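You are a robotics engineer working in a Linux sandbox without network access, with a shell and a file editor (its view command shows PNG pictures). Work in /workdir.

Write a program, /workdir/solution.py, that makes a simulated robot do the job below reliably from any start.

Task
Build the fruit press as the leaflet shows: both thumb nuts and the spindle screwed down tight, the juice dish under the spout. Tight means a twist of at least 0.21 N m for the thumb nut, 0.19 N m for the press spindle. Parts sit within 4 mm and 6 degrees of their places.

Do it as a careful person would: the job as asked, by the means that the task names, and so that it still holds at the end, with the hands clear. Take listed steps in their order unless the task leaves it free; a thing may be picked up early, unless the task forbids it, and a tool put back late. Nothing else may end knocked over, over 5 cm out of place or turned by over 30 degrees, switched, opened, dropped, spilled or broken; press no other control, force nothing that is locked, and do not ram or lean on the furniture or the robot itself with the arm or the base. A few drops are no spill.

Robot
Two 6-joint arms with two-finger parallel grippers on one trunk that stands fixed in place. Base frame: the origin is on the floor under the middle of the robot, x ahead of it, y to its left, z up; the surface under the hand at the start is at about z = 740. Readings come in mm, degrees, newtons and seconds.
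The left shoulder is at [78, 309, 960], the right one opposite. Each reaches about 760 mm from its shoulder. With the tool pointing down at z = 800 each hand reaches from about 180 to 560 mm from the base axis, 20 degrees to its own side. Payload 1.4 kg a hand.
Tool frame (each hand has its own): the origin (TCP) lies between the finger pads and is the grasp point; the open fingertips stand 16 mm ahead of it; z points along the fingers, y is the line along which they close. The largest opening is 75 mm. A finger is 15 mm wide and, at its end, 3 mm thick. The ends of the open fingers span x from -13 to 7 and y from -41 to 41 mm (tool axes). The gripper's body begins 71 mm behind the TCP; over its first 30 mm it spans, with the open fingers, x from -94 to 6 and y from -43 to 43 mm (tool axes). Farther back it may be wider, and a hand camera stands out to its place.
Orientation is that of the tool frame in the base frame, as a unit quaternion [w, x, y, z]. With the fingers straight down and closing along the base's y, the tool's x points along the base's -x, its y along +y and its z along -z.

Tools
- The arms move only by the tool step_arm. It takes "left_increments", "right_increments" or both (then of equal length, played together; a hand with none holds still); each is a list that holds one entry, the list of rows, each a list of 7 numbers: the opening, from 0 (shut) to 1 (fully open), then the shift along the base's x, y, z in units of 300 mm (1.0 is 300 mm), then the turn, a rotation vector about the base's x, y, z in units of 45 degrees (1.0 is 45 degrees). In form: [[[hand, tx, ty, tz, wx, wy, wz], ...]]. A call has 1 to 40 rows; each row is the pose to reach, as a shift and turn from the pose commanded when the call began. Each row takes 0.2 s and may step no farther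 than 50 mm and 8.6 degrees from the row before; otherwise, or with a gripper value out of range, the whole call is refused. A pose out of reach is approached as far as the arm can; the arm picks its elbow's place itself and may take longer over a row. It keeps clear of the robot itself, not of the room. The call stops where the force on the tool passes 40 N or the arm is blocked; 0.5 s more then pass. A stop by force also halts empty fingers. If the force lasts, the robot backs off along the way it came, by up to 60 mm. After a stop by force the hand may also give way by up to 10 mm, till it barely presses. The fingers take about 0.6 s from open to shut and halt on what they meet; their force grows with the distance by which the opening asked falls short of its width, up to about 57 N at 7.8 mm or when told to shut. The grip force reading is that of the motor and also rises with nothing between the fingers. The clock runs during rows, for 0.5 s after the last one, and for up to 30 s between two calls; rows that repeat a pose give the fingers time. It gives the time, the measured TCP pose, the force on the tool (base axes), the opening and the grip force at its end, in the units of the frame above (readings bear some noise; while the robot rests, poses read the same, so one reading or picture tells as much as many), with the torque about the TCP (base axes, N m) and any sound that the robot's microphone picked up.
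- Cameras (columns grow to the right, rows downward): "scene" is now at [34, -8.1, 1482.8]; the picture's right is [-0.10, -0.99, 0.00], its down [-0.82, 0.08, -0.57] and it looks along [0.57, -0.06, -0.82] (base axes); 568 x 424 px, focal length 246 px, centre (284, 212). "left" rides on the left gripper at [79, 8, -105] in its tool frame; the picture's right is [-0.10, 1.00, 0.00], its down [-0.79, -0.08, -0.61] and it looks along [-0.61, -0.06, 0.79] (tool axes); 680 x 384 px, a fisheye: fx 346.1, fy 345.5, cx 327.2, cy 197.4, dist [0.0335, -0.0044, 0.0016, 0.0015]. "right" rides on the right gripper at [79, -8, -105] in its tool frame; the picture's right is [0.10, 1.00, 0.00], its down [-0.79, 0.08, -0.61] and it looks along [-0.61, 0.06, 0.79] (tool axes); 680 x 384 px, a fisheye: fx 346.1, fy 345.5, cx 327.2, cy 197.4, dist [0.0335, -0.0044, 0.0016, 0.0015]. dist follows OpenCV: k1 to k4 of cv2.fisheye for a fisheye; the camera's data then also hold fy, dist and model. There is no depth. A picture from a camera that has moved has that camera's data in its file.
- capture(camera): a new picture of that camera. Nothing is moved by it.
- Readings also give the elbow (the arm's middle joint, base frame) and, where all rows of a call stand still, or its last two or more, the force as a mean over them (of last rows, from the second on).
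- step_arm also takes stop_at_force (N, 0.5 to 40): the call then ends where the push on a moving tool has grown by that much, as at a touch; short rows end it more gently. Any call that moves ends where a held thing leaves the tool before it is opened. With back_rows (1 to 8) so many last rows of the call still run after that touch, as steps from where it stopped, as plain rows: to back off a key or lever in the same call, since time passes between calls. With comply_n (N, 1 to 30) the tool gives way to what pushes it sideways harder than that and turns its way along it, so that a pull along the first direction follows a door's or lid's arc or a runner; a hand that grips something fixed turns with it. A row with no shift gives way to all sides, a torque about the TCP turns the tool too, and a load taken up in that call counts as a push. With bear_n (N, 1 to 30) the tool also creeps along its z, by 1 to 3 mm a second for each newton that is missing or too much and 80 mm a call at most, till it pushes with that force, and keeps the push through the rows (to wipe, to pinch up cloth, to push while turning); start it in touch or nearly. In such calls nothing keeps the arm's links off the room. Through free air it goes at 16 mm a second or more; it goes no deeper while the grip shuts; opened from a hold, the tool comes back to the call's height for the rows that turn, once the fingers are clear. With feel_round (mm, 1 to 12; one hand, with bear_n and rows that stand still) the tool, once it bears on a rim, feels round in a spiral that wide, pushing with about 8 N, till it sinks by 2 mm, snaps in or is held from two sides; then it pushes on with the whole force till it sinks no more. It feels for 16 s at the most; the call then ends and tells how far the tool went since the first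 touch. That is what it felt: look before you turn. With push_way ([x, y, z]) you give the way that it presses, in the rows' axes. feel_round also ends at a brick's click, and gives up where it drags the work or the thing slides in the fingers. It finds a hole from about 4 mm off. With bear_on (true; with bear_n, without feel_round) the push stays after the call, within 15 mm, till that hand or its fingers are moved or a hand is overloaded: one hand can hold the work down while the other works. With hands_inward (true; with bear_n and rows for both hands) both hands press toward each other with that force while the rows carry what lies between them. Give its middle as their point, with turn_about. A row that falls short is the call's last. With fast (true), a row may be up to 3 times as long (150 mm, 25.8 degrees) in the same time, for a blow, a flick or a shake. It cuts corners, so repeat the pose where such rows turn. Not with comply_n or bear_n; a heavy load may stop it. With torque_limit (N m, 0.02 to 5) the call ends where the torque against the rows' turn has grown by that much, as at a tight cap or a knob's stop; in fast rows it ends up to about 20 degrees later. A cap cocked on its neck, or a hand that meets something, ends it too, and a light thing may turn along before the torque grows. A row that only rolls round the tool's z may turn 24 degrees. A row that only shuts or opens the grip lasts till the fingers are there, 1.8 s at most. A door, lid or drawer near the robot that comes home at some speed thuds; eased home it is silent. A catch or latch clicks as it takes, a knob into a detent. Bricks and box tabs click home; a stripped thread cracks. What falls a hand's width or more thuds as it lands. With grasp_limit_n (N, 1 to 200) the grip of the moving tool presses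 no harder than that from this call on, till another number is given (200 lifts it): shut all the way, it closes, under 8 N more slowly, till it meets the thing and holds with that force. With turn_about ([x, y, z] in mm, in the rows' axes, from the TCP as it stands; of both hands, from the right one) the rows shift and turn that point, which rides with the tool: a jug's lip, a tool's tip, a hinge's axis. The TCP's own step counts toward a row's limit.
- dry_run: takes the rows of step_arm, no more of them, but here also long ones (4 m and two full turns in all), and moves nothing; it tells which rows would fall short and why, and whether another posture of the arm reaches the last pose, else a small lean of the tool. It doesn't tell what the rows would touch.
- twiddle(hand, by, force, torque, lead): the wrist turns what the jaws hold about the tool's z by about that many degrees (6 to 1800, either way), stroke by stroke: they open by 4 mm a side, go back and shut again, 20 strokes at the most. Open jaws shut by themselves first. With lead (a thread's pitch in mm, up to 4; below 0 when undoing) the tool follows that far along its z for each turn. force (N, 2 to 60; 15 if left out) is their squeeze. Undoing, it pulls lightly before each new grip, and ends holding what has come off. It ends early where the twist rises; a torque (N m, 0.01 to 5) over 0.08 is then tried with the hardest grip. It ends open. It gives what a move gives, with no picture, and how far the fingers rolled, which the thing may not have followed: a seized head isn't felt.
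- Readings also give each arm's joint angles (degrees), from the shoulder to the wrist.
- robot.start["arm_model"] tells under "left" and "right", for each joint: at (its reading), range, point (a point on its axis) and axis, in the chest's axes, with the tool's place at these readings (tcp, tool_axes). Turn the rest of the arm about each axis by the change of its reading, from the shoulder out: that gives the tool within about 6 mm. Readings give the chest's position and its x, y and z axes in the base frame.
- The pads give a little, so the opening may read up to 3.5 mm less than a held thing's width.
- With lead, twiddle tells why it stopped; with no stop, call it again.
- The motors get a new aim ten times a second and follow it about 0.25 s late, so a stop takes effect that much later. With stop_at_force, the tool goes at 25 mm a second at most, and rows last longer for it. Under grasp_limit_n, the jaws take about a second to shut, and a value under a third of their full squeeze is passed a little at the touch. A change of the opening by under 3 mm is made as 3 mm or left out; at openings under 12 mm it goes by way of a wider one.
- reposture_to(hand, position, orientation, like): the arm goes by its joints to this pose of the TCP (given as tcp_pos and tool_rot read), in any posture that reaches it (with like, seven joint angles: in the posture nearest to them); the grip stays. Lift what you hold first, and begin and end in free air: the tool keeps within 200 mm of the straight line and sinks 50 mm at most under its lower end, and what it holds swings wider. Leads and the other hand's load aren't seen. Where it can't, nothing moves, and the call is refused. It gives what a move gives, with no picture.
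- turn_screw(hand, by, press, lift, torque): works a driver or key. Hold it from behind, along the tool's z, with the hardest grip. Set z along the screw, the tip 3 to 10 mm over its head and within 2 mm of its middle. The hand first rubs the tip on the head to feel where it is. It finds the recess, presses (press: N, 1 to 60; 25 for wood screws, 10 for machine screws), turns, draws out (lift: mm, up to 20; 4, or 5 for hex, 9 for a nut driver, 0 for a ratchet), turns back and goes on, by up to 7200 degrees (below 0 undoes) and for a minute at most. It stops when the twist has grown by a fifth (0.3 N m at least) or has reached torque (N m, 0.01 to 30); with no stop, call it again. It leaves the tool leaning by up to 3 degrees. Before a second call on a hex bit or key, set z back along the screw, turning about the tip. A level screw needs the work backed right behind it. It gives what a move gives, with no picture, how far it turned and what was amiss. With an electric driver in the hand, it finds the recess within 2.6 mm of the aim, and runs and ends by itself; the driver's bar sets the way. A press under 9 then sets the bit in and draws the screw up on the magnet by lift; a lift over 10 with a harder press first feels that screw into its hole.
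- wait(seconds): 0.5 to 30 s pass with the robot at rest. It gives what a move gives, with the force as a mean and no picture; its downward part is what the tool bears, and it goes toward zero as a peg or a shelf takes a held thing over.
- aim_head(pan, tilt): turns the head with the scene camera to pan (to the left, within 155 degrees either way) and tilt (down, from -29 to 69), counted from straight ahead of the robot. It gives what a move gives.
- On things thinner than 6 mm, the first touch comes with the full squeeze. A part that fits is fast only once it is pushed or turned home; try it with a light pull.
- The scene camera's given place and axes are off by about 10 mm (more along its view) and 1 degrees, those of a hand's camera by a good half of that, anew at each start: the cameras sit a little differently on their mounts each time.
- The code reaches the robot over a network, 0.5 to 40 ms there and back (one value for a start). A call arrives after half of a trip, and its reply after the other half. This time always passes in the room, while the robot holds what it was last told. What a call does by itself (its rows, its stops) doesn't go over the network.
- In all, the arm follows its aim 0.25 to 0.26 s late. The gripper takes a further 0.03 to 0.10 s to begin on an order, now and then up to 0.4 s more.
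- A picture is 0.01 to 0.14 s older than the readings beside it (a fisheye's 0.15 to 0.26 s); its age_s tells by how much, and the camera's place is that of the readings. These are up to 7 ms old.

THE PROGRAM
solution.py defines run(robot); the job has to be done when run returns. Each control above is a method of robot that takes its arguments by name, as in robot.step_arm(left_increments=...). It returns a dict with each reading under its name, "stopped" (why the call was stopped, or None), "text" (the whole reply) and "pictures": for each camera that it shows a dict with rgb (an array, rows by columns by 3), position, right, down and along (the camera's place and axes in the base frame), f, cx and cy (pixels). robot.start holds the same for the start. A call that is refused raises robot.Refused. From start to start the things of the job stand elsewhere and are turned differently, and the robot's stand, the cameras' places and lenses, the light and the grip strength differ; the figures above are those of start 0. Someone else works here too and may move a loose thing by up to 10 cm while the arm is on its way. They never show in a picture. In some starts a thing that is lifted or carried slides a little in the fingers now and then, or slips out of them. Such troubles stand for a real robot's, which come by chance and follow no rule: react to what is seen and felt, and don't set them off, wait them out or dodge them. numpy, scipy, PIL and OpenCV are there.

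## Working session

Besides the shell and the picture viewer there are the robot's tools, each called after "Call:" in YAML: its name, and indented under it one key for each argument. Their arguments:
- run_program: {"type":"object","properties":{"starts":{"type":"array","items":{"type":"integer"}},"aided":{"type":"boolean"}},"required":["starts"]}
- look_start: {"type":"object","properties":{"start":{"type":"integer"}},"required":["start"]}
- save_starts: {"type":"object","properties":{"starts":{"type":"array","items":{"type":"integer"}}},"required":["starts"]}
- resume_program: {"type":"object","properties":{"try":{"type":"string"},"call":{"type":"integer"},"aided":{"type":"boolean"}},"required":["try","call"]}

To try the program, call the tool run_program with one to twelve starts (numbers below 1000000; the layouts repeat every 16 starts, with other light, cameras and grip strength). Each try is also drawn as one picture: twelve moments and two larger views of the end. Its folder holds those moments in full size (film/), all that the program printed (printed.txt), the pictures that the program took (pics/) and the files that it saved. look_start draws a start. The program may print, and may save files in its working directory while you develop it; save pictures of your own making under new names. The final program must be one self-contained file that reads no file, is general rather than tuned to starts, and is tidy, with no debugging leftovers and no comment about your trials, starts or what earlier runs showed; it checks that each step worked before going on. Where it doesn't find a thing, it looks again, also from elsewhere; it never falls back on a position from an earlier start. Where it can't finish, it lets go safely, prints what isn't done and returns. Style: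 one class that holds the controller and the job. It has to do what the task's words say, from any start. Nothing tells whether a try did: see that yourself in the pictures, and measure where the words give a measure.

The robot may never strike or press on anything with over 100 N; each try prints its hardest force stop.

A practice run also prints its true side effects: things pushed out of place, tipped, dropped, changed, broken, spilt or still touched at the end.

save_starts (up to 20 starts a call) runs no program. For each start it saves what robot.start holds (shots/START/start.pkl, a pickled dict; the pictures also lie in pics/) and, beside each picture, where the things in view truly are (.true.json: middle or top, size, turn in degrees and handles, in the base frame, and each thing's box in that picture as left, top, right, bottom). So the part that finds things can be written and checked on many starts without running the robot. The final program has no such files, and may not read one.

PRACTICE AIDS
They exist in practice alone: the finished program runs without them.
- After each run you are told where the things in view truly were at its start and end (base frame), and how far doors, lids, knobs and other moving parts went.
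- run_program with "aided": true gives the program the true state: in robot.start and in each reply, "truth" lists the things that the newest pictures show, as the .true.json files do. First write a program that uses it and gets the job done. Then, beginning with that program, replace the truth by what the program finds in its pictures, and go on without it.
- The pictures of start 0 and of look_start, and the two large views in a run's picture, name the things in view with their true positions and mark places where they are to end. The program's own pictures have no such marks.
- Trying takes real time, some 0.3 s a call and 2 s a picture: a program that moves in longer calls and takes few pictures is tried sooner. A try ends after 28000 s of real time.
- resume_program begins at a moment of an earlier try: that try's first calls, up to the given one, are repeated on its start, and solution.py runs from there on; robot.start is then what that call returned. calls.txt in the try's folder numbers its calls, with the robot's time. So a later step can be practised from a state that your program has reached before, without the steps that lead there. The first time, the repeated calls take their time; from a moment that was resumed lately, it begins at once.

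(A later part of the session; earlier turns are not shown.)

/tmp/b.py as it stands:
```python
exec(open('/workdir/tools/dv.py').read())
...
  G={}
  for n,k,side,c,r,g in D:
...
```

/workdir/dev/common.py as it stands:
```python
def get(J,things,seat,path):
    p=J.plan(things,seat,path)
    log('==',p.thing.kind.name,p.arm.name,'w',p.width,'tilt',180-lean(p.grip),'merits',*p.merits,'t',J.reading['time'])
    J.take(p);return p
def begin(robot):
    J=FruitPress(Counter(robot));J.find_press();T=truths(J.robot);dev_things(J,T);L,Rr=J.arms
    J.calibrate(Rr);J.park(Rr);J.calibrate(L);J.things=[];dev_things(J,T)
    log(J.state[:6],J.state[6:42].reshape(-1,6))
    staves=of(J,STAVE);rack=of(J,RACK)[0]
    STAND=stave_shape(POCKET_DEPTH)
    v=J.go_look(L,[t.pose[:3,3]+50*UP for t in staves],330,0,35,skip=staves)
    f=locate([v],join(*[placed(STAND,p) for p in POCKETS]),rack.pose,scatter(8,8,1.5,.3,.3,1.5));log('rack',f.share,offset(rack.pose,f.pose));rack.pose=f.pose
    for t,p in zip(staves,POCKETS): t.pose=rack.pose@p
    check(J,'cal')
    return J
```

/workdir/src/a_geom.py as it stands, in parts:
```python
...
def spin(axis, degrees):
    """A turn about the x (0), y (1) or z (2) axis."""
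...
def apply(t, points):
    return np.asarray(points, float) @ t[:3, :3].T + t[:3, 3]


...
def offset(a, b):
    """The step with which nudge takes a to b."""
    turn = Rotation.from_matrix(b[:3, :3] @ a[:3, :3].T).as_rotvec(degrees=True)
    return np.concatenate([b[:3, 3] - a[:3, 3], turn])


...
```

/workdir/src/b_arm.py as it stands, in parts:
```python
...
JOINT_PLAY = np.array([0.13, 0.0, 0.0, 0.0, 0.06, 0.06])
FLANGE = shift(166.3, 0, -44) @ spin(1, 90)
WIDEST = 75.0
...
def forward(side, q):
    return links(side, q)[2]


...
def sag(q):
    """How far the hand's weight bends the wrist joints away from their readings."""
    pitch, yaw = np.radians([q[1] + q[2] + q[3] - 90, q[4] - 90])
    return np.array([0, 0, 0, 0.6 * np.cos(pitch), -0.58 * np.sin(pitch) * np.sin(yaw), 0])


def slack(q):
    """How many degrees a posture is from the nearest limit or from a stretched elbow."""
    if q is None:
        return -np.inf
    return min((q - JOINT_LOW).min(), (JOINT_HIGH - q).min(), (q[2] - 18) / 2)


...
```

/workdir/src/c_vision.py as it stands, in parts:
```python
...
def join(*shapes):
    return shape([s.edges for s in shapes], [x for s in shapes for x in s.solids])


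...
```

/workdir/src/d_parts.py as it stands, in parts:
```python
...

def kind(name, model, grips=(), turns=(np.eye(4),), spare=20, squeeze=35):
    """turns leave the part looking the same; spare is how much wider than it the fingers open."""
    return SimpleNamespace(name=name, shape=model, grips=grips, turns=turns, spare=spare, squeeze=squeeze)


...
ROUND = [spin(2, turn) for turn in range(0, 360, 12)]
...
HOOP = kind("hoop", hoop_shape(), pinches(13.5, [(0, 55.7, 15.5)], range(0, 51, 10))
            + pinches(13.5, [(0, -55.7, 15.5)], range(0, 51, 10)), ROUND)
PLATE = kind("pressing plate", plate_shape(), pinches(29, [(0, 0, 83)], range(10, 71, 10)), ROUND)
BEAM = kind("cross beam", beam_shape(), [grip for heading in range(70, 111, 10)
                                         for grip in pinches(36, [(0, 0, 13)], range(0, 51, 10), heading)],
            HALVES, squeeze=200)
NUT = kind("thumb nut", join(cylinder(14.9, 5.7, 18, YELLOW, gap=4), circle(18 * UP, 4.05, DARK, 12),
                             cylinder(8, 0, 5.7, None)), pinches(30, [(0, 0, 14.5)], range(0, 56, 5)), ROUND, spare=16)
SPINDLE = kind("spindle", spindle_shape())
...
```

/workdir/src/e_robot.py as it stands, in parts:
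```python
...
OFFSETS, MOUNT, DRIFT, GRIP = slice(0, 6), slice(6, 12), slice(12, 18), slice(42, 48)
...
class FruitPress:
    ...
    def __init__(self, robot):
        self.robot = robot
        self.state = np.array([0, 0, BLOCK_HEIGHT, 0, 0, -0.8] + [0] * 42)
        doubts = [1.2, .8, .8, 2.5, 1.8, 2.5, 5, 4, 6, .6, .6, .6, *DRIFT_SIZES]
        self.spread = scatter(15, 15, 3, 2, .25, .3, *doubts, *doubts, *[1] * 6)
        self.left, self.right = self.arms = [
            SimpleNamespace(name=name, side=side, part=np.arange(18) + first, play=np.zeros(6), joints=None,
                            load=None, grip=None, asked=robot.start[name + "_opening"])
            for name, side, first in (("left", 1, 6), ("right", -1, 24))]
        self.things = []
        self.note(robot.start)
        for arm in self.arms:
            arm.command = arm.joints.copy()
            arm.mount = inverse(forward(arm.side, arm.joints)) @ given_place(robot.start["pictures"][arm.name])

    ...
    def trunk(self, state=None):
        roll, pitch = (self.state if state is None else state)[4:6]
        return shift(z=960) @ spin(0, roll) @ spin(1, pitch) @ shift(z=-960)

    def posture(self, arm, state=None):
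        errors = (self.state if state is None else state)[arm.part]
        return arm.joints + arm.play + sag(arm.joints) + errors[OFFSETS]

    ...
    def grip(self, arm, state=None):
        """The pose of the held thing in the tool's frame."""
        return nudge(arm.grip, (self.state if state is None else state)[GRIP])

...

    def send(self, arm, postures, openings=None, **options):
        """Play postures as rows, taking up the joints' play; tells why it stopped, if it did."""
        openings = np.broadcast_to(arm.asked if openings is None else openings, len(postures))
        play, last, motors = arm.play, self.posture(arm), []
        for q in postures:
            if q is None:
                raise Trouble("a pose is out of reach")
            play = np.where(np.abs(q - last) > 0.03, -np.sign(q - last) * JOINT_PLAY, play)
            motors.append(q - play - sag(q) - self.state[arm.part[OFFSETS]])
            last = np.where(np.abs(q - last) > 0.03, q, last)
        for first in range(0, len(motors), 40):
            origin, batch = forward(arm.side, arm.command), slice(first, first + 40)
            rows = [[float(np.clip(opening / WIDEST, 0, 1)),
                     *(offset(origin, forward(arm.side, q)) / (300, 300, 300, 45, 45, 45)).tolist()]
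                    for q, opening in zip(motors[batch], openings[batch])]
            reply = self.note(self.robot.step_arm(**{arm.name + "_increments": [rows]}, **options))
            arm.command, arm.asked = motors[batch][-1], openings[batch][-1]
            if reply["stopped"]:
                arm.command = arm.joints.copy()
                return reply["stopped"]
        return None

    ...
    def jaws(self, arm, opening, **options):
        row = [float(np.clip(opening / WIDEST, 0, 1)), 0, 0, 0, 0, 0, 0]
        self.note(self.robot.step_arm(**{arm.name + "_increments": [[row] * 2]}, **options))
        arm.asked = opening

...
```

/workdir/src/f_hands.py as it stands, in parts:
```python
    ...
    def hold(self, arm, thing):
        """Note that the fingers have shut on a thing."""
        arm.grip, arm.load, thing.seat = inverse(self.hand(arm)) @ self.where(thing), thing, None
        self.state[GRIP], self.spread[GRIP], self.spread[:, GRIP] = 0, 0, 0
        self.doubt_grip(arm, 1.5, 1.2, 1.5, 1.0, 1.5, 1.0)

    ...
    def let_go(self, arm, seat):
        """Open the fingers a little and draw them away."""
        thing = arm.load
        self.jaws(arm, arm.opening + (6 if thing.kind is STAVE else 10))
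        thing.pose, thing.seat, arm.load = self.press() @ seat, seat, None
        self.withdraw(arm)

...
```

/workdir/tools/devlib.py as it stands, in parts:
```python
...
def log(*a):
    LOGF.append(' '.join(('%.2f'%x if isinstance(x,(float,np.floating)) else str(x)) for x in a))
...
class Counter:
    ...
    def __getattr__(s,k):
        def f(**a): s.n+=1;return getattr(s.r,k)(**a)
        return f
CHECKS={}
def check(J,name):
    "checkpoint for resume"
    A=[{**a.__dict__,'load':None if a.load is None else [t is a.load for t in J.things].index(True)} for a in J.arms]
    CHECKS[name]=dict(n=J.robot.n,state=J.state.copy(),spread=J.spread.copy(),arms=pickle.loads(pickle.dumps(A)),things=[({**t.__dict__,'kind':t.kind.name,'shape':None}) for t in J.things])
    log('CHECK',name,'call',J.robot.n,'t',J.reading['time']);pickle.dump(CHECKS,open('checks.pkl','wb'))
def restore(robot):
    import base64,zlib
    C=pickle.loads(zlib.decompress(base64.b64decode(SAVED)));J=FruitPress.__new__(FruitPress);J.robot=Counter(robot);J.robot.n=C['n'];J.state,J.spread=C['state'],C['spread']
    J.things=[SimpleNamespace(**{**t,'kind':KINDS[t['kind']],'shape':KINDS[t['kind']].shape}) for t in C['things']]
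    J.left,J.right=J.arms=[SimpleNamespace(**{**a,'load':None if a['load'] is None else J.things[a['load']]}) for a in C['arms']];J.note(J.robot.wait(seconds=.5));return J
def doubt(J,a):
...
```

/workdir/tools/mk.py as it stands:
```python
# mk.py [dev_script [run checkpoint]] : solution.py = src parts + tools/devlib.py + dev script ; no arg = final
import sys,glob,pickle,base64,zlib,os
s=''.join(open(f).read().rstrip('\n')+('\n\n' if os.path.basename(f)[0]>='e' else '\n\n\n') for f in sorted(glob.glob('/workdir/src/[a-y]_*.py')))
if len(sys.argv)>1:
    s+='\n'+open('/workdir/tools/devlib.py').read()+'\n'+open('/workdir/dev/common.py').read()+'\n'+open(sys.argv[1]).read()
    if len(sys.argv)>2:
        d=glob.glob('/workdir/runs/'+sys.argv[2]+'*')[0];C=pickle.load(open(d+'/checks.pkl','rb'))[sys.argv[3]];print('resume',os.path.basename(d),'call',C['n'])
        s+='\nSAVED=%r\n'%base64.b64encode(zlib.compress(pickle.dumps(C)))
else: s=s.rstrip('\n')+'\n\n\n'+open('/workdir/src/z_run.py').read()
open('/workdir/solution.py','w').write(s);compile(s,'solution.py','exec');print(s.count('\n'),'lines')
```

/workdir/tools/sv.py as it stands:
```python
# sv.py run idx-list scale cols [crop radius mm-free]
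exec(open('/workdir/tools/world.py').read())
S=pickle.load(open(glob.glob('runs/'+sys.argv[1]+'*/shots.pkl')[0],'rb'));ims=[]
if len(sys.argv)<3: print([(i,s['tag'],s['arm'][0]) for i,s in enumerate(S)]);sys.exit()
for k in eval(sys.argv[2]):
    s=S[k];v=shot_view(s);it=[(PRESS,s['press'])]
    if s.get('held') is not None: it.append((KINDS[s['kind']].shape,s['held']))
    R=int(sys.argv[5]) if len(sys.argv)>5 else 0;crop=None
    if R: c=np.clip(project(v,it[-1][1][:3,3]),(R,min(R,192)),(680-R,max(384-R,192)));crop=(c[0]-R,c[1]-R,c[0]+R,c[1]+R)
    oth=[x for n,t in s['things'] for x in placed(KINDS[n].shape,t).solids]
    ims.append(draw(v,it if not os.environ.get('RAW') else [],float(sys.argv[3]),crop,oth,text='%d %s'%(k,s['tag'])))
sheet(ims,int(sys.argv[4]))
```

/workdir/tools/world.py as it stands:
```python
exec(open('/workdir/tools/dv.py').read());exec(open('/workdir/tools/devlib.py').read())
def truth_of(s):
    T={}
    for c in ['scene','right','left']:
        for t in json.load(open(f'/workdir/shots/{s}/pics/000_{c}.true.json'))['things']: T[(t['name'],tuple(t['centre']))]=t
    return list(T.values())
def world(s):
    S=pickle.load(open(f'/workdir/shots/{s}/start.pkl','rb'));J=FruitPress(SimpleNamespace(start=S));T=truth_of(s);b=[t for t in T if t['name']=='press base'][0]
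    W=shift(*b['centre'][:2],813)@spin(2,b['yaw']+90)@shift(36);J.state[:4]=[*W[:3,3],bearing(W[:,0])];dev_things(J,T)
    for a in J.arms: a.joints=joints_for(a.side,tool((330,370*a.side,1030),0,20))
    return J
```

```bash
cd /workdir && python /tmp/b.py; grep -v '^ see' runs/024*/out.txt | tail -3 | cut -c1-150
```

```text
('cross beam', 't') 12 lever [ 0.   -0.39 -0.27 -0.03 -0.01  0.  ] err [ 0.02 -1.53 -1.34 -0.41 -0.49  0.14] sd [0.13 0.23 0.26 0.24 0.19 0.25] 
    deg/m [  3.92   4.89  15.14  42.27 189.27] cart [ -3.32  -3.92 -17.22  -2.08   2.55  -0.02] [0.97 0.78 1.56]
('cross beam', 'g') 12 lever [ 0.   -0.39 -0.28 -0.03 -0.01  0.  ] err [ 0.01 -1.92 -1.18 -0.5  -0.54  0.1 ] sd [0.1  0.23 0.32 0.22 0.15 0.14] 
    deg/m [  4.95   4.28  19.65  46.4  121.37] cart [ -3.54  -4.08 -19.23  -2.29   2.81  -0.05] [0.92 0.76 1.99]
('pressing plate', 't') 14 lever [ 0.   -0.39 -0.32 -0.09  0.02  0.  ] err [ 0.07 -0.09 -0.63 -0.18  0.19  0.17] sd [0.19 0.33 0.38 0.32 0.24 0.2 ] 
    deg/m [ 0.2   1.95  2.07 11.12 61.75] cart [-1.76 -1.3  -4.4  -0.46  0.84  0.16] [0.98 0.94 0.8 ]
('pressing plate', 'g') 14 lever [ 0.   -0.39 -0.33 -0.08  0.02  0.  ] err [ 0.12 -0.42 -0.29 -0.52  0.21  0.21] sd [0.15 0.22 0.39 0.34 0.16 0.14] 
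    deg/m [ 1.08  0.89  6.13 10.65 78.87] cart [-1.67 -1.54 -5.32 -0.65  1.12  0.16] [0.45 0.96 1.19]
('hoop', 't') 13 lever [ 0.   -0.48 -0.34 -0.09  0.01  0.03] err [ 0.01 -0.71 -0.49 -0.88  0.23  0.31] sd [0.13 0.31 0.25 0.32 0.31 0.25] 
    deg/m [ 1.47  1.44  9.55 19.18 10.7 ] cart [-4.1   5.14 -8.59  1.76  1.38 -0.31] [0.93 0.74 1.36]
('hoop', 'g') 13 lever [ 0.   -0.48 -0.34 -0.09  0.01  0.03] err [ 0.04 -0.72 -0.2  -1.24  0.3   0.34] sd [0.11 0.18 0.27 0.35 0.19 0.17] 
    deg/m [ 1.52  0.58 13.51 20.05 11.78] cart [-4.25  5.54 -7.57  1.8   1.46 -0.32] [0.84 0.68 1.35]
shut [ 2.05 -0.82  1.68 -0.16 -0.42  0.05] F [1.5 0.7 2.1] T [ 0.01 -0.1  -0.02] w 11.20 34.80
lifted F [-0.2 -0.9 -2. ] T [-0.04 -0.1  -0.01] w 11.20 34.80
real 141
```

```bash
cd /workdir && cat > /tmp/b.py <<'EOF'
exec(open('/workdir/tools/dv.py').read())
D=pickle.load(open(glob.glob('runs/024*/sag.pkl')[0],'rb'));S=pickle.load(open('runs/014_start4/checks.pkl','rb'))['cal']['state']
COM={'cross beam':8,'pressing plate':45,'hoop':9};G={}
for c3 in (2.9,4.3,5.7):
  G={}
  for n,k,side,c,r,g in D:
    q=r+sag(r)+S[6:12 ] if side>0 else r+sag(r)+S[24:30]
    h=lambda q:apply(spin(1,-1)@forward(side,q)@g,(0,0,COM[n]))[2]
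    d=np.array([(h(q+.01*e)-h(q))*100 for e in np.eye(6)])*180/np.pi/1000*[0,.716,.716,c3,c3,c3]
    f=lambda x:offset(forward(side,r),forward(side,r+x))*[1,1,1,2,2,2]
    G.setdefault(n,[]).append((f(d),f(c-r)))
  for n,v in G.items():
    A,B=map(np.array,zip(*v));w=(A*B).sum()/(A*A).sum();print(c3,n,'W %.2f'%w,'res',(B-w*A).mean(0),(B-w*A).std(0))
EOF
python /tmp/b.py
```

```text
2.9 cross beam W 6.64 res [-0.32  1.08 -0.12  0.63  0.19  0.03] [0.84 0.7  1.75 0.4  0.45 0.43]
2.9 pressing plate W 1.52 res [ 0.4   0.86 -0.25  0.07 -0.13 -0.23] [0.73 0.93 1.08 0.43 0.52 0.41]
2.9 hoop W 2.34 res [ 0.8  -0.86 -0.95 -0.42 -0.54  0.27] [0.81 0.63 1.62 0.4  0.42 0.34]
4.3 cross beam W 6.54 res [-0.62  0.56  0.08  0.37  0.24  0.02] [0.76 0.69 1.75 0.42 0.46 0.43]
4.3 pressing plate W 1.41 res [-0.02  0.69 -0.09  0.05  0.01 -0.2 ] [0.72 0.93 1.09 0.43 0.52 0.41]
4.3 hoop W 2.17 res [ 0.36 -0.39 -0.51 -0.23 -0.35  0.13] [0.81 0.63 1.61 0.39 0.41 0.34]
5.7 cross beam W 6.42 res [-0.9   0.07  0.32  0.13  0.28 -0.  ] [0.71 0.69 1.75 0.43 0.48 0.43]
5.7 pressing plate W 1.30 res [-0.36  0.57  0.1   0.05  0.1  -0.17] [0.71 0.94 1.09 0.44 0.53 0.41]
5.7 hoop W 2.00 res [ 0.01 -0.03 -0.06 -0.09 -0.2   0.02] [0.82 0.63 1.6  0.39 0.41 0.34]
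```

```bash
cd /workdir && python - <<'EOF'
p='src/b_arm.py';s=open(p).read()
s=s.replace("FLANGE =","JOINT_GIVE = np.array([0.716, 0.716, 0.716, 5.7, 5.7, 5.7])  # degrees per N m\nFLANGE =")
s=s.replace('''def slack(q):''','''def droop(side, q, point, force):
    """How far a force (in base axes) at a point of the tool pushes the soft joints off their command."""
    here = apply(forward(side, q), point)
    rates = np.array([apply(forward(side, q + 0.01 * e), point) - here for e in np.eye(6)]) / np.radians(0.01)
    return JOINT_GIVE * (rates @ force) / 1000


def slack(q):''')
open(p,'w').write(s)
p='src/e_robot.py';s=open(p).read()
s=s.replace("load=None, grip=None, asked","load=None, grip=None, burden=0.0, asked")
s=s.replace('''            motors.append(q - play - sag(q) - self.state[arm.part[OFFSETS]])
''','''            motors.append(q - play - sag(q) - self.state[arm.part[OFFSETS]] - self.give(arm, q))
''')
s=s.replace('''    def send(self''','''    def give(self, arm, q):
        """How far the weight that the hand bears pushes the joints off their command."""
        if not arm.burden:
            return 0
        return droop(arm.side, q, apply(self.grip(arm), (0, 0, 10)), -arm.burden * self.trunk()[2, :3])

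    def send(self''')
open(p,'w').write(s)
p='src/f_hands.py';s=open(p).read()
s=s.replace('''        self.state[GRIP], self.spread[GRIP], self.spread[:, GRIP] = 0, 0, 0
''','''        arm.burden = thing.kind.weight
        self.state[GRIP], self.spread[GRIP], self.spread[:, GRIP] = 0, 0, 0
''')
s=s.replace('''        thing = arm.load
        self.jaws(arm, arm.opening''','''        thing, arm.burden = arm.load, 0.0
        if thing.kind.weight > 1:
            self.send(arm, [self.posture(arm)] * 3)
        self.jaws(arm, arm.opening''')
open(p,'w').write(s)
p='src/d_parts.py';s=open(p).read()
s=s.replace("spare=20, squeeze=35):","spare=20, squeeze=35, weight=0.0):").replace("spare=spare, squeeze=squeeze)","spare=spare, squeeze=squeeze,\n                           weight=weight)")
s=s.replace("range(0, 51, 10)), ROUND)","range(0, 51, 10)), ROUND, weight=2.0)").replace("range(10, 71, 10)), ROUND)","range(10, 71, 10)), ROUND, weight=1.3)").replace("HALVES, squeeze=200)","HALVES, squeeze=200, weight=6.4)").replace("ROUND, spare=16)","ROUND, spare=16, weight=0.6)")
open(p,'w').write(s)
p='tools/devlib.py';s=open(p).read()
s=s.replace("SimpleNamespace(**{**a,'load'","SimpleNamespace(**{'burden':0.,**a,'load'")
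open(p,'w').write(s)
EOF
grep -c "weight=" src/d_parts.py; python tools/mk.py dev/st3.py 018 staves
```

```text
6
resume 018_start4 call 274
1282 lines
```

Call:
resume_program:
  try: "018_start4"
  call: 274
  aided: true

```text
start 4: the program ran to its end; ended at 628 s after 54 calls; force stops 0; side effects: none; picture: runs/025_start4/film.png
truly, at the start (base frame, mm): press base middle [407.0, -89.0, 836.0], turned -84.0 degrees; beech stave middle [520.0, 319.0, 787.0], turned -89.0 degrees; beech stave middle [521.0, 269.0, 787.0], turned -89.0 degrees; beech stave middle [522.0, 219.0, 787.0], turned -89.0 degrees; beech stave middle [523.0, 169.0, 787.0], turned -89.0 degrees; beech stave middle [524.0, 119.0, 787.0], turned -89.0 degrees; beech stave middle [455.0, 318.0, 787.0], turned -89.0 degrees; beech stave middle [456.0, 268.0, 787.0], turned -89.0 degrees; beech stave middle [457.0, 218.0, 787.0], turned -89.0 degrees; beech stave middle [458.0, 168.0, 787.0], turned -89.0 degrees; beech stave middle [459.0, 118.0, 787.0], turned -89.0 degrees; steel hoop middle [338.0, 165.0, 752.0], turned -89.0 degrees; pressing plate middle [488.0, -320.0, 789.0], turned -90.0 degrees; cross beam middle [293.0, -390.0, 753.0], turned -90.0 degrees; juice dish middle [345.0, 283.0, 761.0], turned 44.0 degrees; thumb nut middle [395.0, -308.0, 754.0], turned 92.0 degrees
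truly, at the end (base frame, mm): press base middle [407.0, -89.0, 836.0], turned -84.0 degrees; beech stave middle [391.0, -90.0, 843.0], turned 96.0 degrees; beech stave middle [405.0, -119.0, 842.0], turned -48.0 degrees; beech stave middle [479.0, -51.0, 842.0], turned -48.0 degrees; beech stave middle [491.0, -79.0, 842.0], turned -84.0 degrees; beech stave middle [485.0, -109.0, 842.0], turned -120.0 degrees; beech stave middle [398.0, -60.0, 842.0], turned 60.0 degrees; beech stave middle [421.0, -40.0, 843.0], turned -156.0 degrees; beech stave middle [432.0, -133.0, 843.0], turned -12.0 degrees; beech stave middle [452.0, -36.0, 842.0], turned -10.0 degrees; beech stave middle [463.0, -130.0, 842.0], turned -156.0 degrees; steel hoop middle [441.0, -84.0, 881.0], turned -69.0 degrees; pressing plate middle [439.0, -85.0, 858.0], turned -84.0 degrees; cross beam middle [293.0, -390.0, 753.0], turned -90.0 degrees; juice dish middle [345.0, 283.0, 761.0], turned 44.0 degrees; thumb nut middle [395.0, -308.0, 754.0], turned 92.0 degrees
Traceback (most recent call last):
  File "solution.py", line 1208, in run
    try: f(robot)
         ~^^^^^^^
  File "solution.py", line 1277, in run
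    p=get(J,of(J,BEAM),shift(z=SHOULDER),[(0,0,36),(0,0,0)]);a=p.arm;check(J,'beamheld')
  File "solution.py", line 1254, in get
    J.take(p);return p
    ~~~~~~^^^
  File "solution.py", line 1099, in take
    raise Trouble("the fingers missed the %s" % sort.name)
<run_path>.Trouble: the fingers missed the cross beam
```

```bash
cd /workdir && cat runs/025*/out.txt | cut -c1-170 | grep -v -e '^ see' -e '^at grasp' -e '^shut'| head -70
```

```text
== hoop left w 13.50 tilt 0.00 merits 7 1.72 t 516.90
sight hoop True 1.00 [ 3.42 -1.83 -1.81 -0.15  0.36 -0.  ] #0
lifted F [ 3.4  0.  -5. ] T [0.01 0.05 0.02] w 11.20 29.20
CHECK hoopheld call 281 t 536.10
lined up [ 1.28  1.09 19.53 -0.29 -0.64  0.3 ]
settled None [ 0.61 -0.09  7.22 -0.34 -0.24 -0.03] F [ 0.4  0.  -0.3] T [ 0.06  0.07 -0.01] w 11.10 28.70
hoop [-0.7  1.4 68. ] t0
inspect 0.84 145 [-0.74  0.71 -0.23 -0.27  0.77 -0.  ] #5 #6
CHECK hoop call 298 t 563.60
== pressing plate right w 29 tilt 30.00 merits 7 7 t 563.60
sight pressing plate True 0.82 [ 1.08 -3.98 -1.39 -0.11 -0.43  0.06] #7
lifted F [-0.4 -0.2 -1. ] T [ 0.03 -0.03  0.01] w 27.10 29.90
CHECK plateheld call 304 t 580.60
lined up [-0.04  0.5  82.59  0.15 -0.21  0.08]
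settled None [ 1.38  0.55 67.79  0.15 -0.44  0.03] F [ 0.4  1.2 -1.1] T [-0.02 -0.02 -0.02] w 27.10 30.20
down None [ 1.02 -0.   12.35 -0.03 -0.58  0.01] F [-0.5  0.3 -0.5] T [0.02 0.   0.02] w 27.10 30.20
plate [-2.8  0.6 45. ] t0
inspect 0.76 75 [-0.86 -0.23 -0.04 -0.37 -0.36 -0.09] #12 #13
CHECK plate call 323 t 613.00
== cross beam right w 36 tilt 20.00 merits 5.38 6.84 t 613.00
sight cross beam True 0.84 [-0.76 -3.75 -0.61  0.05 -0.07 -0.35] #14
Traceback (most recent call last):
  File "solution.py", line 1208, in run
    try: f(robot)
         ~^^^^^^^
  File "solution.py", line 1277, in run
    p=get(J,of(J,BEAM),shift(z=SHOULDER),[(0,0,36),(0,0,0)]);a=p.arm;check(J,'beamheld')
  File "solution.py", line 1254, in get
    J.take(p);return p
    ~~~~~~^^^
  File "solution.py", line 1099, in take
    raise Trouble("the fingers missed the %s" % sort.name)
<run_path>.Trouble: the fingers missed the cross beam

real 99
```

```bash
cd /workdir && grep -A2 -e "^sight cross" -e '^settled' runs/025*/out.txt | cut -c1-170; sed -n '313,330p' runs/025*/calls.txt
```

```text
settled None [ 0.61 -0.09  7.22 -0.34 -0.24 -0.03] F [ 0.4  0.  -0.3] T [ 0.06  0.07 -0.01] w 11.10 28.70
hoop [-0.7  1.4 68. ] t0
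inspect 0.84 145 [-0.74  0.71 -0.23 -0.27  0.77 -0.  ] #5 #6
--
settled None [ 1.38  0.55 67.79  0.15 -0.44  0.03] F [ 0.4  1.2 -1.1] T [-0.02 -0.02 -0.02] w 27.10 30.20
down None [ 1.02 -0.   12.35 -0.03 -0.58  0.01] F [-0.5  0.3 -0.5] T [0.02 0.   0.02] w 27.10 30.20
plate [-2.8  0.6 45. ] t0
--
sight cross beam True 0.84 [-0.76 -3.75 -0.61  0.05 -0.07 -0.35] #14
at grasp [ 0.12 -1.67 14.06 -0.2  -0.06 -0.11]
shut [-0.46 -0.77 13.43  0.1   0.13 -0.16] F [-0.9  0.4  0.5] T [0.02 0.01 0.02] w 0.00 37.80
313 596.5 s capture
314 596.8 s capture
315 603.6 s step_arm
316 607.6 s step_arm
317 608.7 s step_arm
318 609.9 s step_arm
319 613.0 s step_arm
320 613.0 s capture
321 613.4 s capture
322 613.7 s capture
323 614.1 s capture
324 618.0 s step_arm
325 622.0 s step_arm
326 622.3 s capture
327 626.9 s step_arm
328 628.2 s step_arm
```

```bash
cd /workdir && python - <<'EOF'
p='tools/devlib.py';s=open(p).read()
s=s.replace("        def f(**a): s.n+=1;return getattr(s.r,k)(**a)\n","""        def f(**a):
            s.n+=1;r=getattr(s.r,k)(**a)
            if k!='capture':
                x=[l for l in r['text'].split('\\n') if l.strip() and not l.startswith(('time:','left_','right_','chest','head pan','truth'))]
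                if x or r['stopped']: log('   [%d %s stopped=%s] '%(s.n,k,r['stopped'])+' | '.join(x)[:400])
            return r
""")
open(p,'w').write(s)
EOF
python tools/mk.py dev/st3.py 018 staves
```

```text
resume 018_start4 call 274
1287 lines
```

Call:
resume_program:
  try: "018_start4"
  call: 274
  aided: true

```text
start 4: the program ran to its end; ended at 727 s after 98 calls; force stops 0; side effects: press beam is still touched; picture: runs/026_start4/film.png
truly, at the start (base frame, mm): press base middle [407.0, -89.0, 836.0], turned -84.0 degrees; beech stave middle [520.0, 319.0, 787.0], turned -89.0 degrees; beech stave middle [521.0, 269.0, 787.0], turned -89.0 degrees; beech stave middle [522.0, 219.0, 787.0], turned -89.0 degrees; beech stave middle [523.0, 169.0, 787.0], turned -89.0 degrees; beech stave middle [524.0, 119.0, 787.0], turned -89.0 degrees; beech stave middle [455.0, 318.0, 787.0], turned -89.0 degrees; beech stave middle [456.0, 268.0, 787.0], turned -89.0 degrees; beech stave middle [457.0, 218.0, 787.0], turned -89.0 degrees; beech stave middle [458.0, 168.0, 787.0], turned -89.0 degrees; beech stave middle [459.0, 118.0, 787.0], turned -89.0 degrees; steel hoop middle [338.0, 165.0, 752.0], turned -89.0 degrees; pressing plate middle [488.0, -320.0, 789.0], turned -90.0 degrees; cross beam middle [293.0, -390.0, 753.0], turned -90.0 degrees; juice dish middle [345.0, 283.0, 761.0], turned 44.0 degrees; thumb nut middle [395.0, -308.0, 754.0], turned 92.0 degrees
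truly, at the end (base frame, mm): press base middle [407.0, -89.0, 836.0], turned -84.0 degrees; beech stave middle [392.0, -90.0, 842.0], turned 96.0 degrees; beech stave middle [405.0, -118.0, 842.0], turned -47.0 degrees; beech stave middle [479.0, -51.0, 842.0], turned -48.0 degrees; beech stave middle [491.0, -79.0, 843.0], turned -84.0 degrees; beech stave middle [484.0, -109.0, 843.0], turned -120.0 degrees; beech stave middle [398.0, -60.0, 843.0], turned 60.0 degrees; beech stave middle [421.0, -39.0, 842.0], turned -156.0 degrees; beech stave middle [432.0, -134.0, 843.0], turned -12.0 degrees; beech stave middle [452.0, -36.0, 842.0], turned -10.0 degrees; beech stave middle [462.0, -129.0, 843.0], turned -156.0 degrees; steel hoop middle [440.0, -83.0, 881.0], turned -69.0 degrees; pressing plate middle [441.0, -83.0, 858.0], turned -84.0 degrees; cross beam middle [444.0, -83.0, 954.0], turned -85.0 degrees; juice dish middle [345.0, 283.0, 761.0], turned 44.0 degrees; thumb nut middle [395.0, -308.0, 754.0], turned 92.0 degrees
Traceback (most recent call last):
  File "solution.py", line 1208, in run
    try: f(robot)
         ~^^^^^^^
  File "solution.py", line 1283, in run
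    J.enter(a,p.seat,28,[(0,y,z) for y in (-105,105) for z in (-4,17)])
    ~~~~~~~^^^^^^^^^^^^^^^^^^^^^^^^^^^^^^^^^^^^^^^^^^^^^^^^^^^^^^^^^^^^
  File "solution.py", line 1157, in enter
    raise Trouble("the %s does not go in" % arm.load.kind.name)
<run_path>.Trouble: the cross beam does not go in
```

```bash
cd /workdir && cat runs/026*/out.txt | cut -c1-330 | grep -v -e '^ see' -e '^at grasp' -e '^shut'| head -50
```

```text
== hoop left w 13.50 tilt 0.00 merits 7 1.72 t 516.90
   [276 step_arm stopped=None] right joints allow a turn about the tool's z of: [140.0, -110.0]
   [277 step_arm stopped=None] left joints allow a turn about the tool's z of: [200.0, -50.0]
sight hoop True 1.00 [ 3.31 -2.13 -1.89 -0.1   0.39 -0.  ] #0
   [280 step_arm stopped=None] left joints allow a turn about the tool's z of: [200.0, -50.0]
   [281 step_arm stopped=None] left joints allow a turn about the tool's z of: [200.0, -50.0]
   [282 step_arm stopped=None] left joints allow a turn about the tool's z of: [200.0, -50.0]
lifted F [-0.6  0.1 -2.7] T [ 0.05  0.04 -0.01] w 11.20 28.60
CHECK hoopheld call 282 t 536.50
   [283 step_arm stopped=None] left joints allow a turn about the tool's z of: [20.0, 0.0]
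   [285 step_arm stopped=None] left joints allow a turn about the tool's z of: [0.0, 0.0]
   [286 step_arm stopped=None] right joints allow a turn about the tool's z of: [210.0, -30.0]
   [288 step_arm stopped=None] right joints allow a turn about the tool's z of: [90.0, -160.0]
lined up [ 3.41 -1.95 20.36 -1.1  -1.21  0.27]
   [292 step_arm stopped=None] left joints allow a turn about the tool's z of: [10.0, 0.0]
settled None [ 0.53 -0.78  7.8  -0.62 -0.28 -0.02] F [ 1.3 -1.9 -0.3] T [ 0.04  0.06 -0.02] w 11.10 28.70
   [293 step_arm stopped=None] left joints allow a turn about the tool's z of: [10.0, 0.0]
   [294 step_arm stopped=None] left joints allow a turn about the tool's z of: [10.0, 0.0]
hoop [-0.6  2.4 68. ] t0
inspect 0.78 115 [-0.83  1.1  -0.08 -0.15  0.55  0.  ] #5 #6
CHECK hoop call 299 t 565.00
== pressing plate right w 29 tilt 30.00 merits 7 7 t 565.00
   [300 step_arm stopped=None] left joints allow a turn about the tool's z of: [110.0, -140.0]
   [301 step_arm stopped=None] right joints allow a turn about the tool's z of: [120.0, -120.0]
sight pressing plate True 0.76 [ 1.47 -3.54 -1.35 -0.03 -0.41  0.05] #7
   [304 step_arm stopped=None] right joints allow a turn about the tool's z of: [120.0, -120.0]
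   [305 step_arm stopped=None] right joints allow a turn about the tool's z of: [120.0, -120.0]
   [306 step_arm stopped=None] right joints allow a turn about the tool's z of: [120.0, -120.0]
lifted F [-0.9 -0.4 -3.4] T [-0.01 -0.04  0.02] w 27.10 30.70
CHECK plateheld call 306 t 583.00
   [307 step_arm stopped=None] right joints allow a turn about the tool's z of: [90.0, -150.0]
   [310 step_arm stopped=None] right joints allow a turn about the tool's z of: [90.0, -150.0]
   [311 step_arm stopped=None] left joints allow a turn about the tool's z of: [90.0, -150.0]
   [313 step_arm stopped=None] left joints allow a turn about the tool's z of: [140.0, -90.0]
lined up [-0.18 -0.06 82.11  0.06 -0.25  0.13]
   [316 step_arm stopped=None] right joints allow a turn about the tool's z of: [90.0, -50.0]
settled None [ 1.54 -0.02 67.79 -0.05 -0.3   0.  ] F [0.5 1.  0.3] T [-0.03  0.   -0.05] w 27.10 29.60
   [317 step_arm stopped=None] right joints allow a turn about the tool's z of: [90.0, 0.0]
down None [ 1.81  0.31  1.38  0.1  -0.62  0.11] F [-1.1 -0.3 -0.4] T [0.   0.01 0.01] w 27.10 30.00
   [318 step_arm stopped=None] right hand out of reach, approached as far as the arm can: row 1 (row 1: the arm would meet the other arm; short by 3.0 mm and 1.0 degrees) | right joints allow a turn about the tool's z of: [90.0, 0.0]
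   [319 step_arm stopped=None] right joints allow a turn about the tool's z of: [90.0, 0.0]
   [320 step_arm stopped=None] right joints allow a turn about the tool's z of: [90.0, -10.0]
plate [-0.6  2.4 45. ] t0
inspect 0.83 90 [ 0.76  1.3   0.13 -0.3  -0.17 -0.12] #12 #13
CHECK plate call 324 t 615.90
== cross beam right w 36 tilt 20.00 merits 5.40 6.88 t 615.90
   [325 step_arm stopped=None] left joints allow a turn about the tool's z of: [110.0, -140.0]
   [326 step_arm stopped=None] right joints allow a turn about the tool's z of: [230.0, -20.0]
sight cross beam True 0.84 [-0.81 -4.02 -0.56  0.12 -0.11 -0.38] #14
   [329 step_arm stopped=None] right joints allow a turn about the tool's z of: [230.0, -20.0]
```

```bash
cd /workdir; cat runs/026*/out.txt | sed 's/| [a-z]* joints allow.*//' | grep -v 'joints allow' | cut -c1-250 | sed -n '/beamheld/,/Traceback/p'; timeout 100 python tools/sv.py 026 "[16,17,18,19]" 1 2
```

```text
CHECK beamheld call 331 t 633.20
 see right False 1.00 12 True 0.82 50 grip [ 1.54 -0.63 -0.3   0.24  0.77  0.64] sd [0.63 0.89 0.81] #15
 see left True 0.83 72 True 0.92 109 grip [ 0.65 -0.37  1.43 -0.8   0.63  0.83] sd [0.54 0.43 0.47] #16
 see left True 0.78 50 True 0.86 85 grip [ 0.57 -0.3   1.61 -1.03  0.64  0.76] sd [0.46 0.37 0.35] #17
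 see right False 0.78 7 True 0.82 50 grip [ 0.6  -0.32  1.32 -1.02  0.65  0.86] sd [0.45 0.36 0.34] #18
lined up [ 2.45  3.02 31.04  1.06  1.33 -0.24]
settled None [ 3.25 -0.44 27.5   0.65 -0.65 -0.5 ] F [-0.1  1.  -3.2] T [-0.01 -0.03 -0.01] w 35.10 55.00
 see left True 0.77 74 True 0.89 108 grip [ 0.35 -0.29  1.93 -1.21  0.66  0.85] sd [0.56 0.45 0.52] #19
 see left True 0.86 55 False 0.37 35 grip [ 0.37 -0.29  1.91 -1.21  0.65  0.85] sd [0.56 0.45 0.52] #20
 see right False 0.82 9 True 0.81 52 grip [ 0.34 -0.26  1.57 -1.07  0.57  1.  ] sd [0.48 0.4  0.43] #21
lined up [ 2.87  1.26 41.26  0.94 -0.26 -0.35]
settled None [ 2.98  0.46 27.13  0.83 -0.49 -0.4 ] F [-0.3  0.4 -3.2] T [-0.02 -0.02 -0.01] w 35.10 54.50
 see left True 0.83 80 True 0.90 108 grip [ 0.46 -0.22  2.01 -1.26  0.56  1.08] sd [0.58 0.46 0.52] #22
 see left True 0.86 55 True 0.70 69 grip [ 0.47 -0.17  1.83 -1.39  0.91  1.26] sd [0.45 0.39 0.37] #23
 see right False 0.91 10 True 0.85 55 grip [ 0.48 -0.19  1.51 -1.33  0.76  1.41] sd [0.41 0.36 0.34] #24
lined up [ 2.87  0.38 40.93  0.55  0.26 -0.55]
settled None [ 4.44  0.75 27.96  0.91 -0.67 -0.55] F [ 1.   0.5 -3.1] T [ 0.01  0.04 -0.05] w 34.90 54.50
 see left True 0.82 78 True 0.91 109 grip [ 0.56 -0.13  2.08 -1.48  1.05  1.6 ] sd [0.54 0.44 0.51] #25
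 see left True 0.73 47 True 0.74 73 grip [ 0.57 -0.16  1.95 -1.45  1.34  1.79] sd [0.44 0.39 0.36] #26
 see right False 1.00 11 True 0.86 57 grip [ 0.58 -0.12  1.53 -1.39  1.2   1.93] sd [0.39 0.36 0.33] #27
lined up [ 3.47  0.49 39.67  0.26  0.25 -0.87]
settled None [ 3.92  1.26 27.17  0.8  -0.54 -0.69] F [ 1.   0.5 -2. ] T [ 0.   -0.01 -0.09] w 34.90 53.80
Traceback (most recent call last):
```

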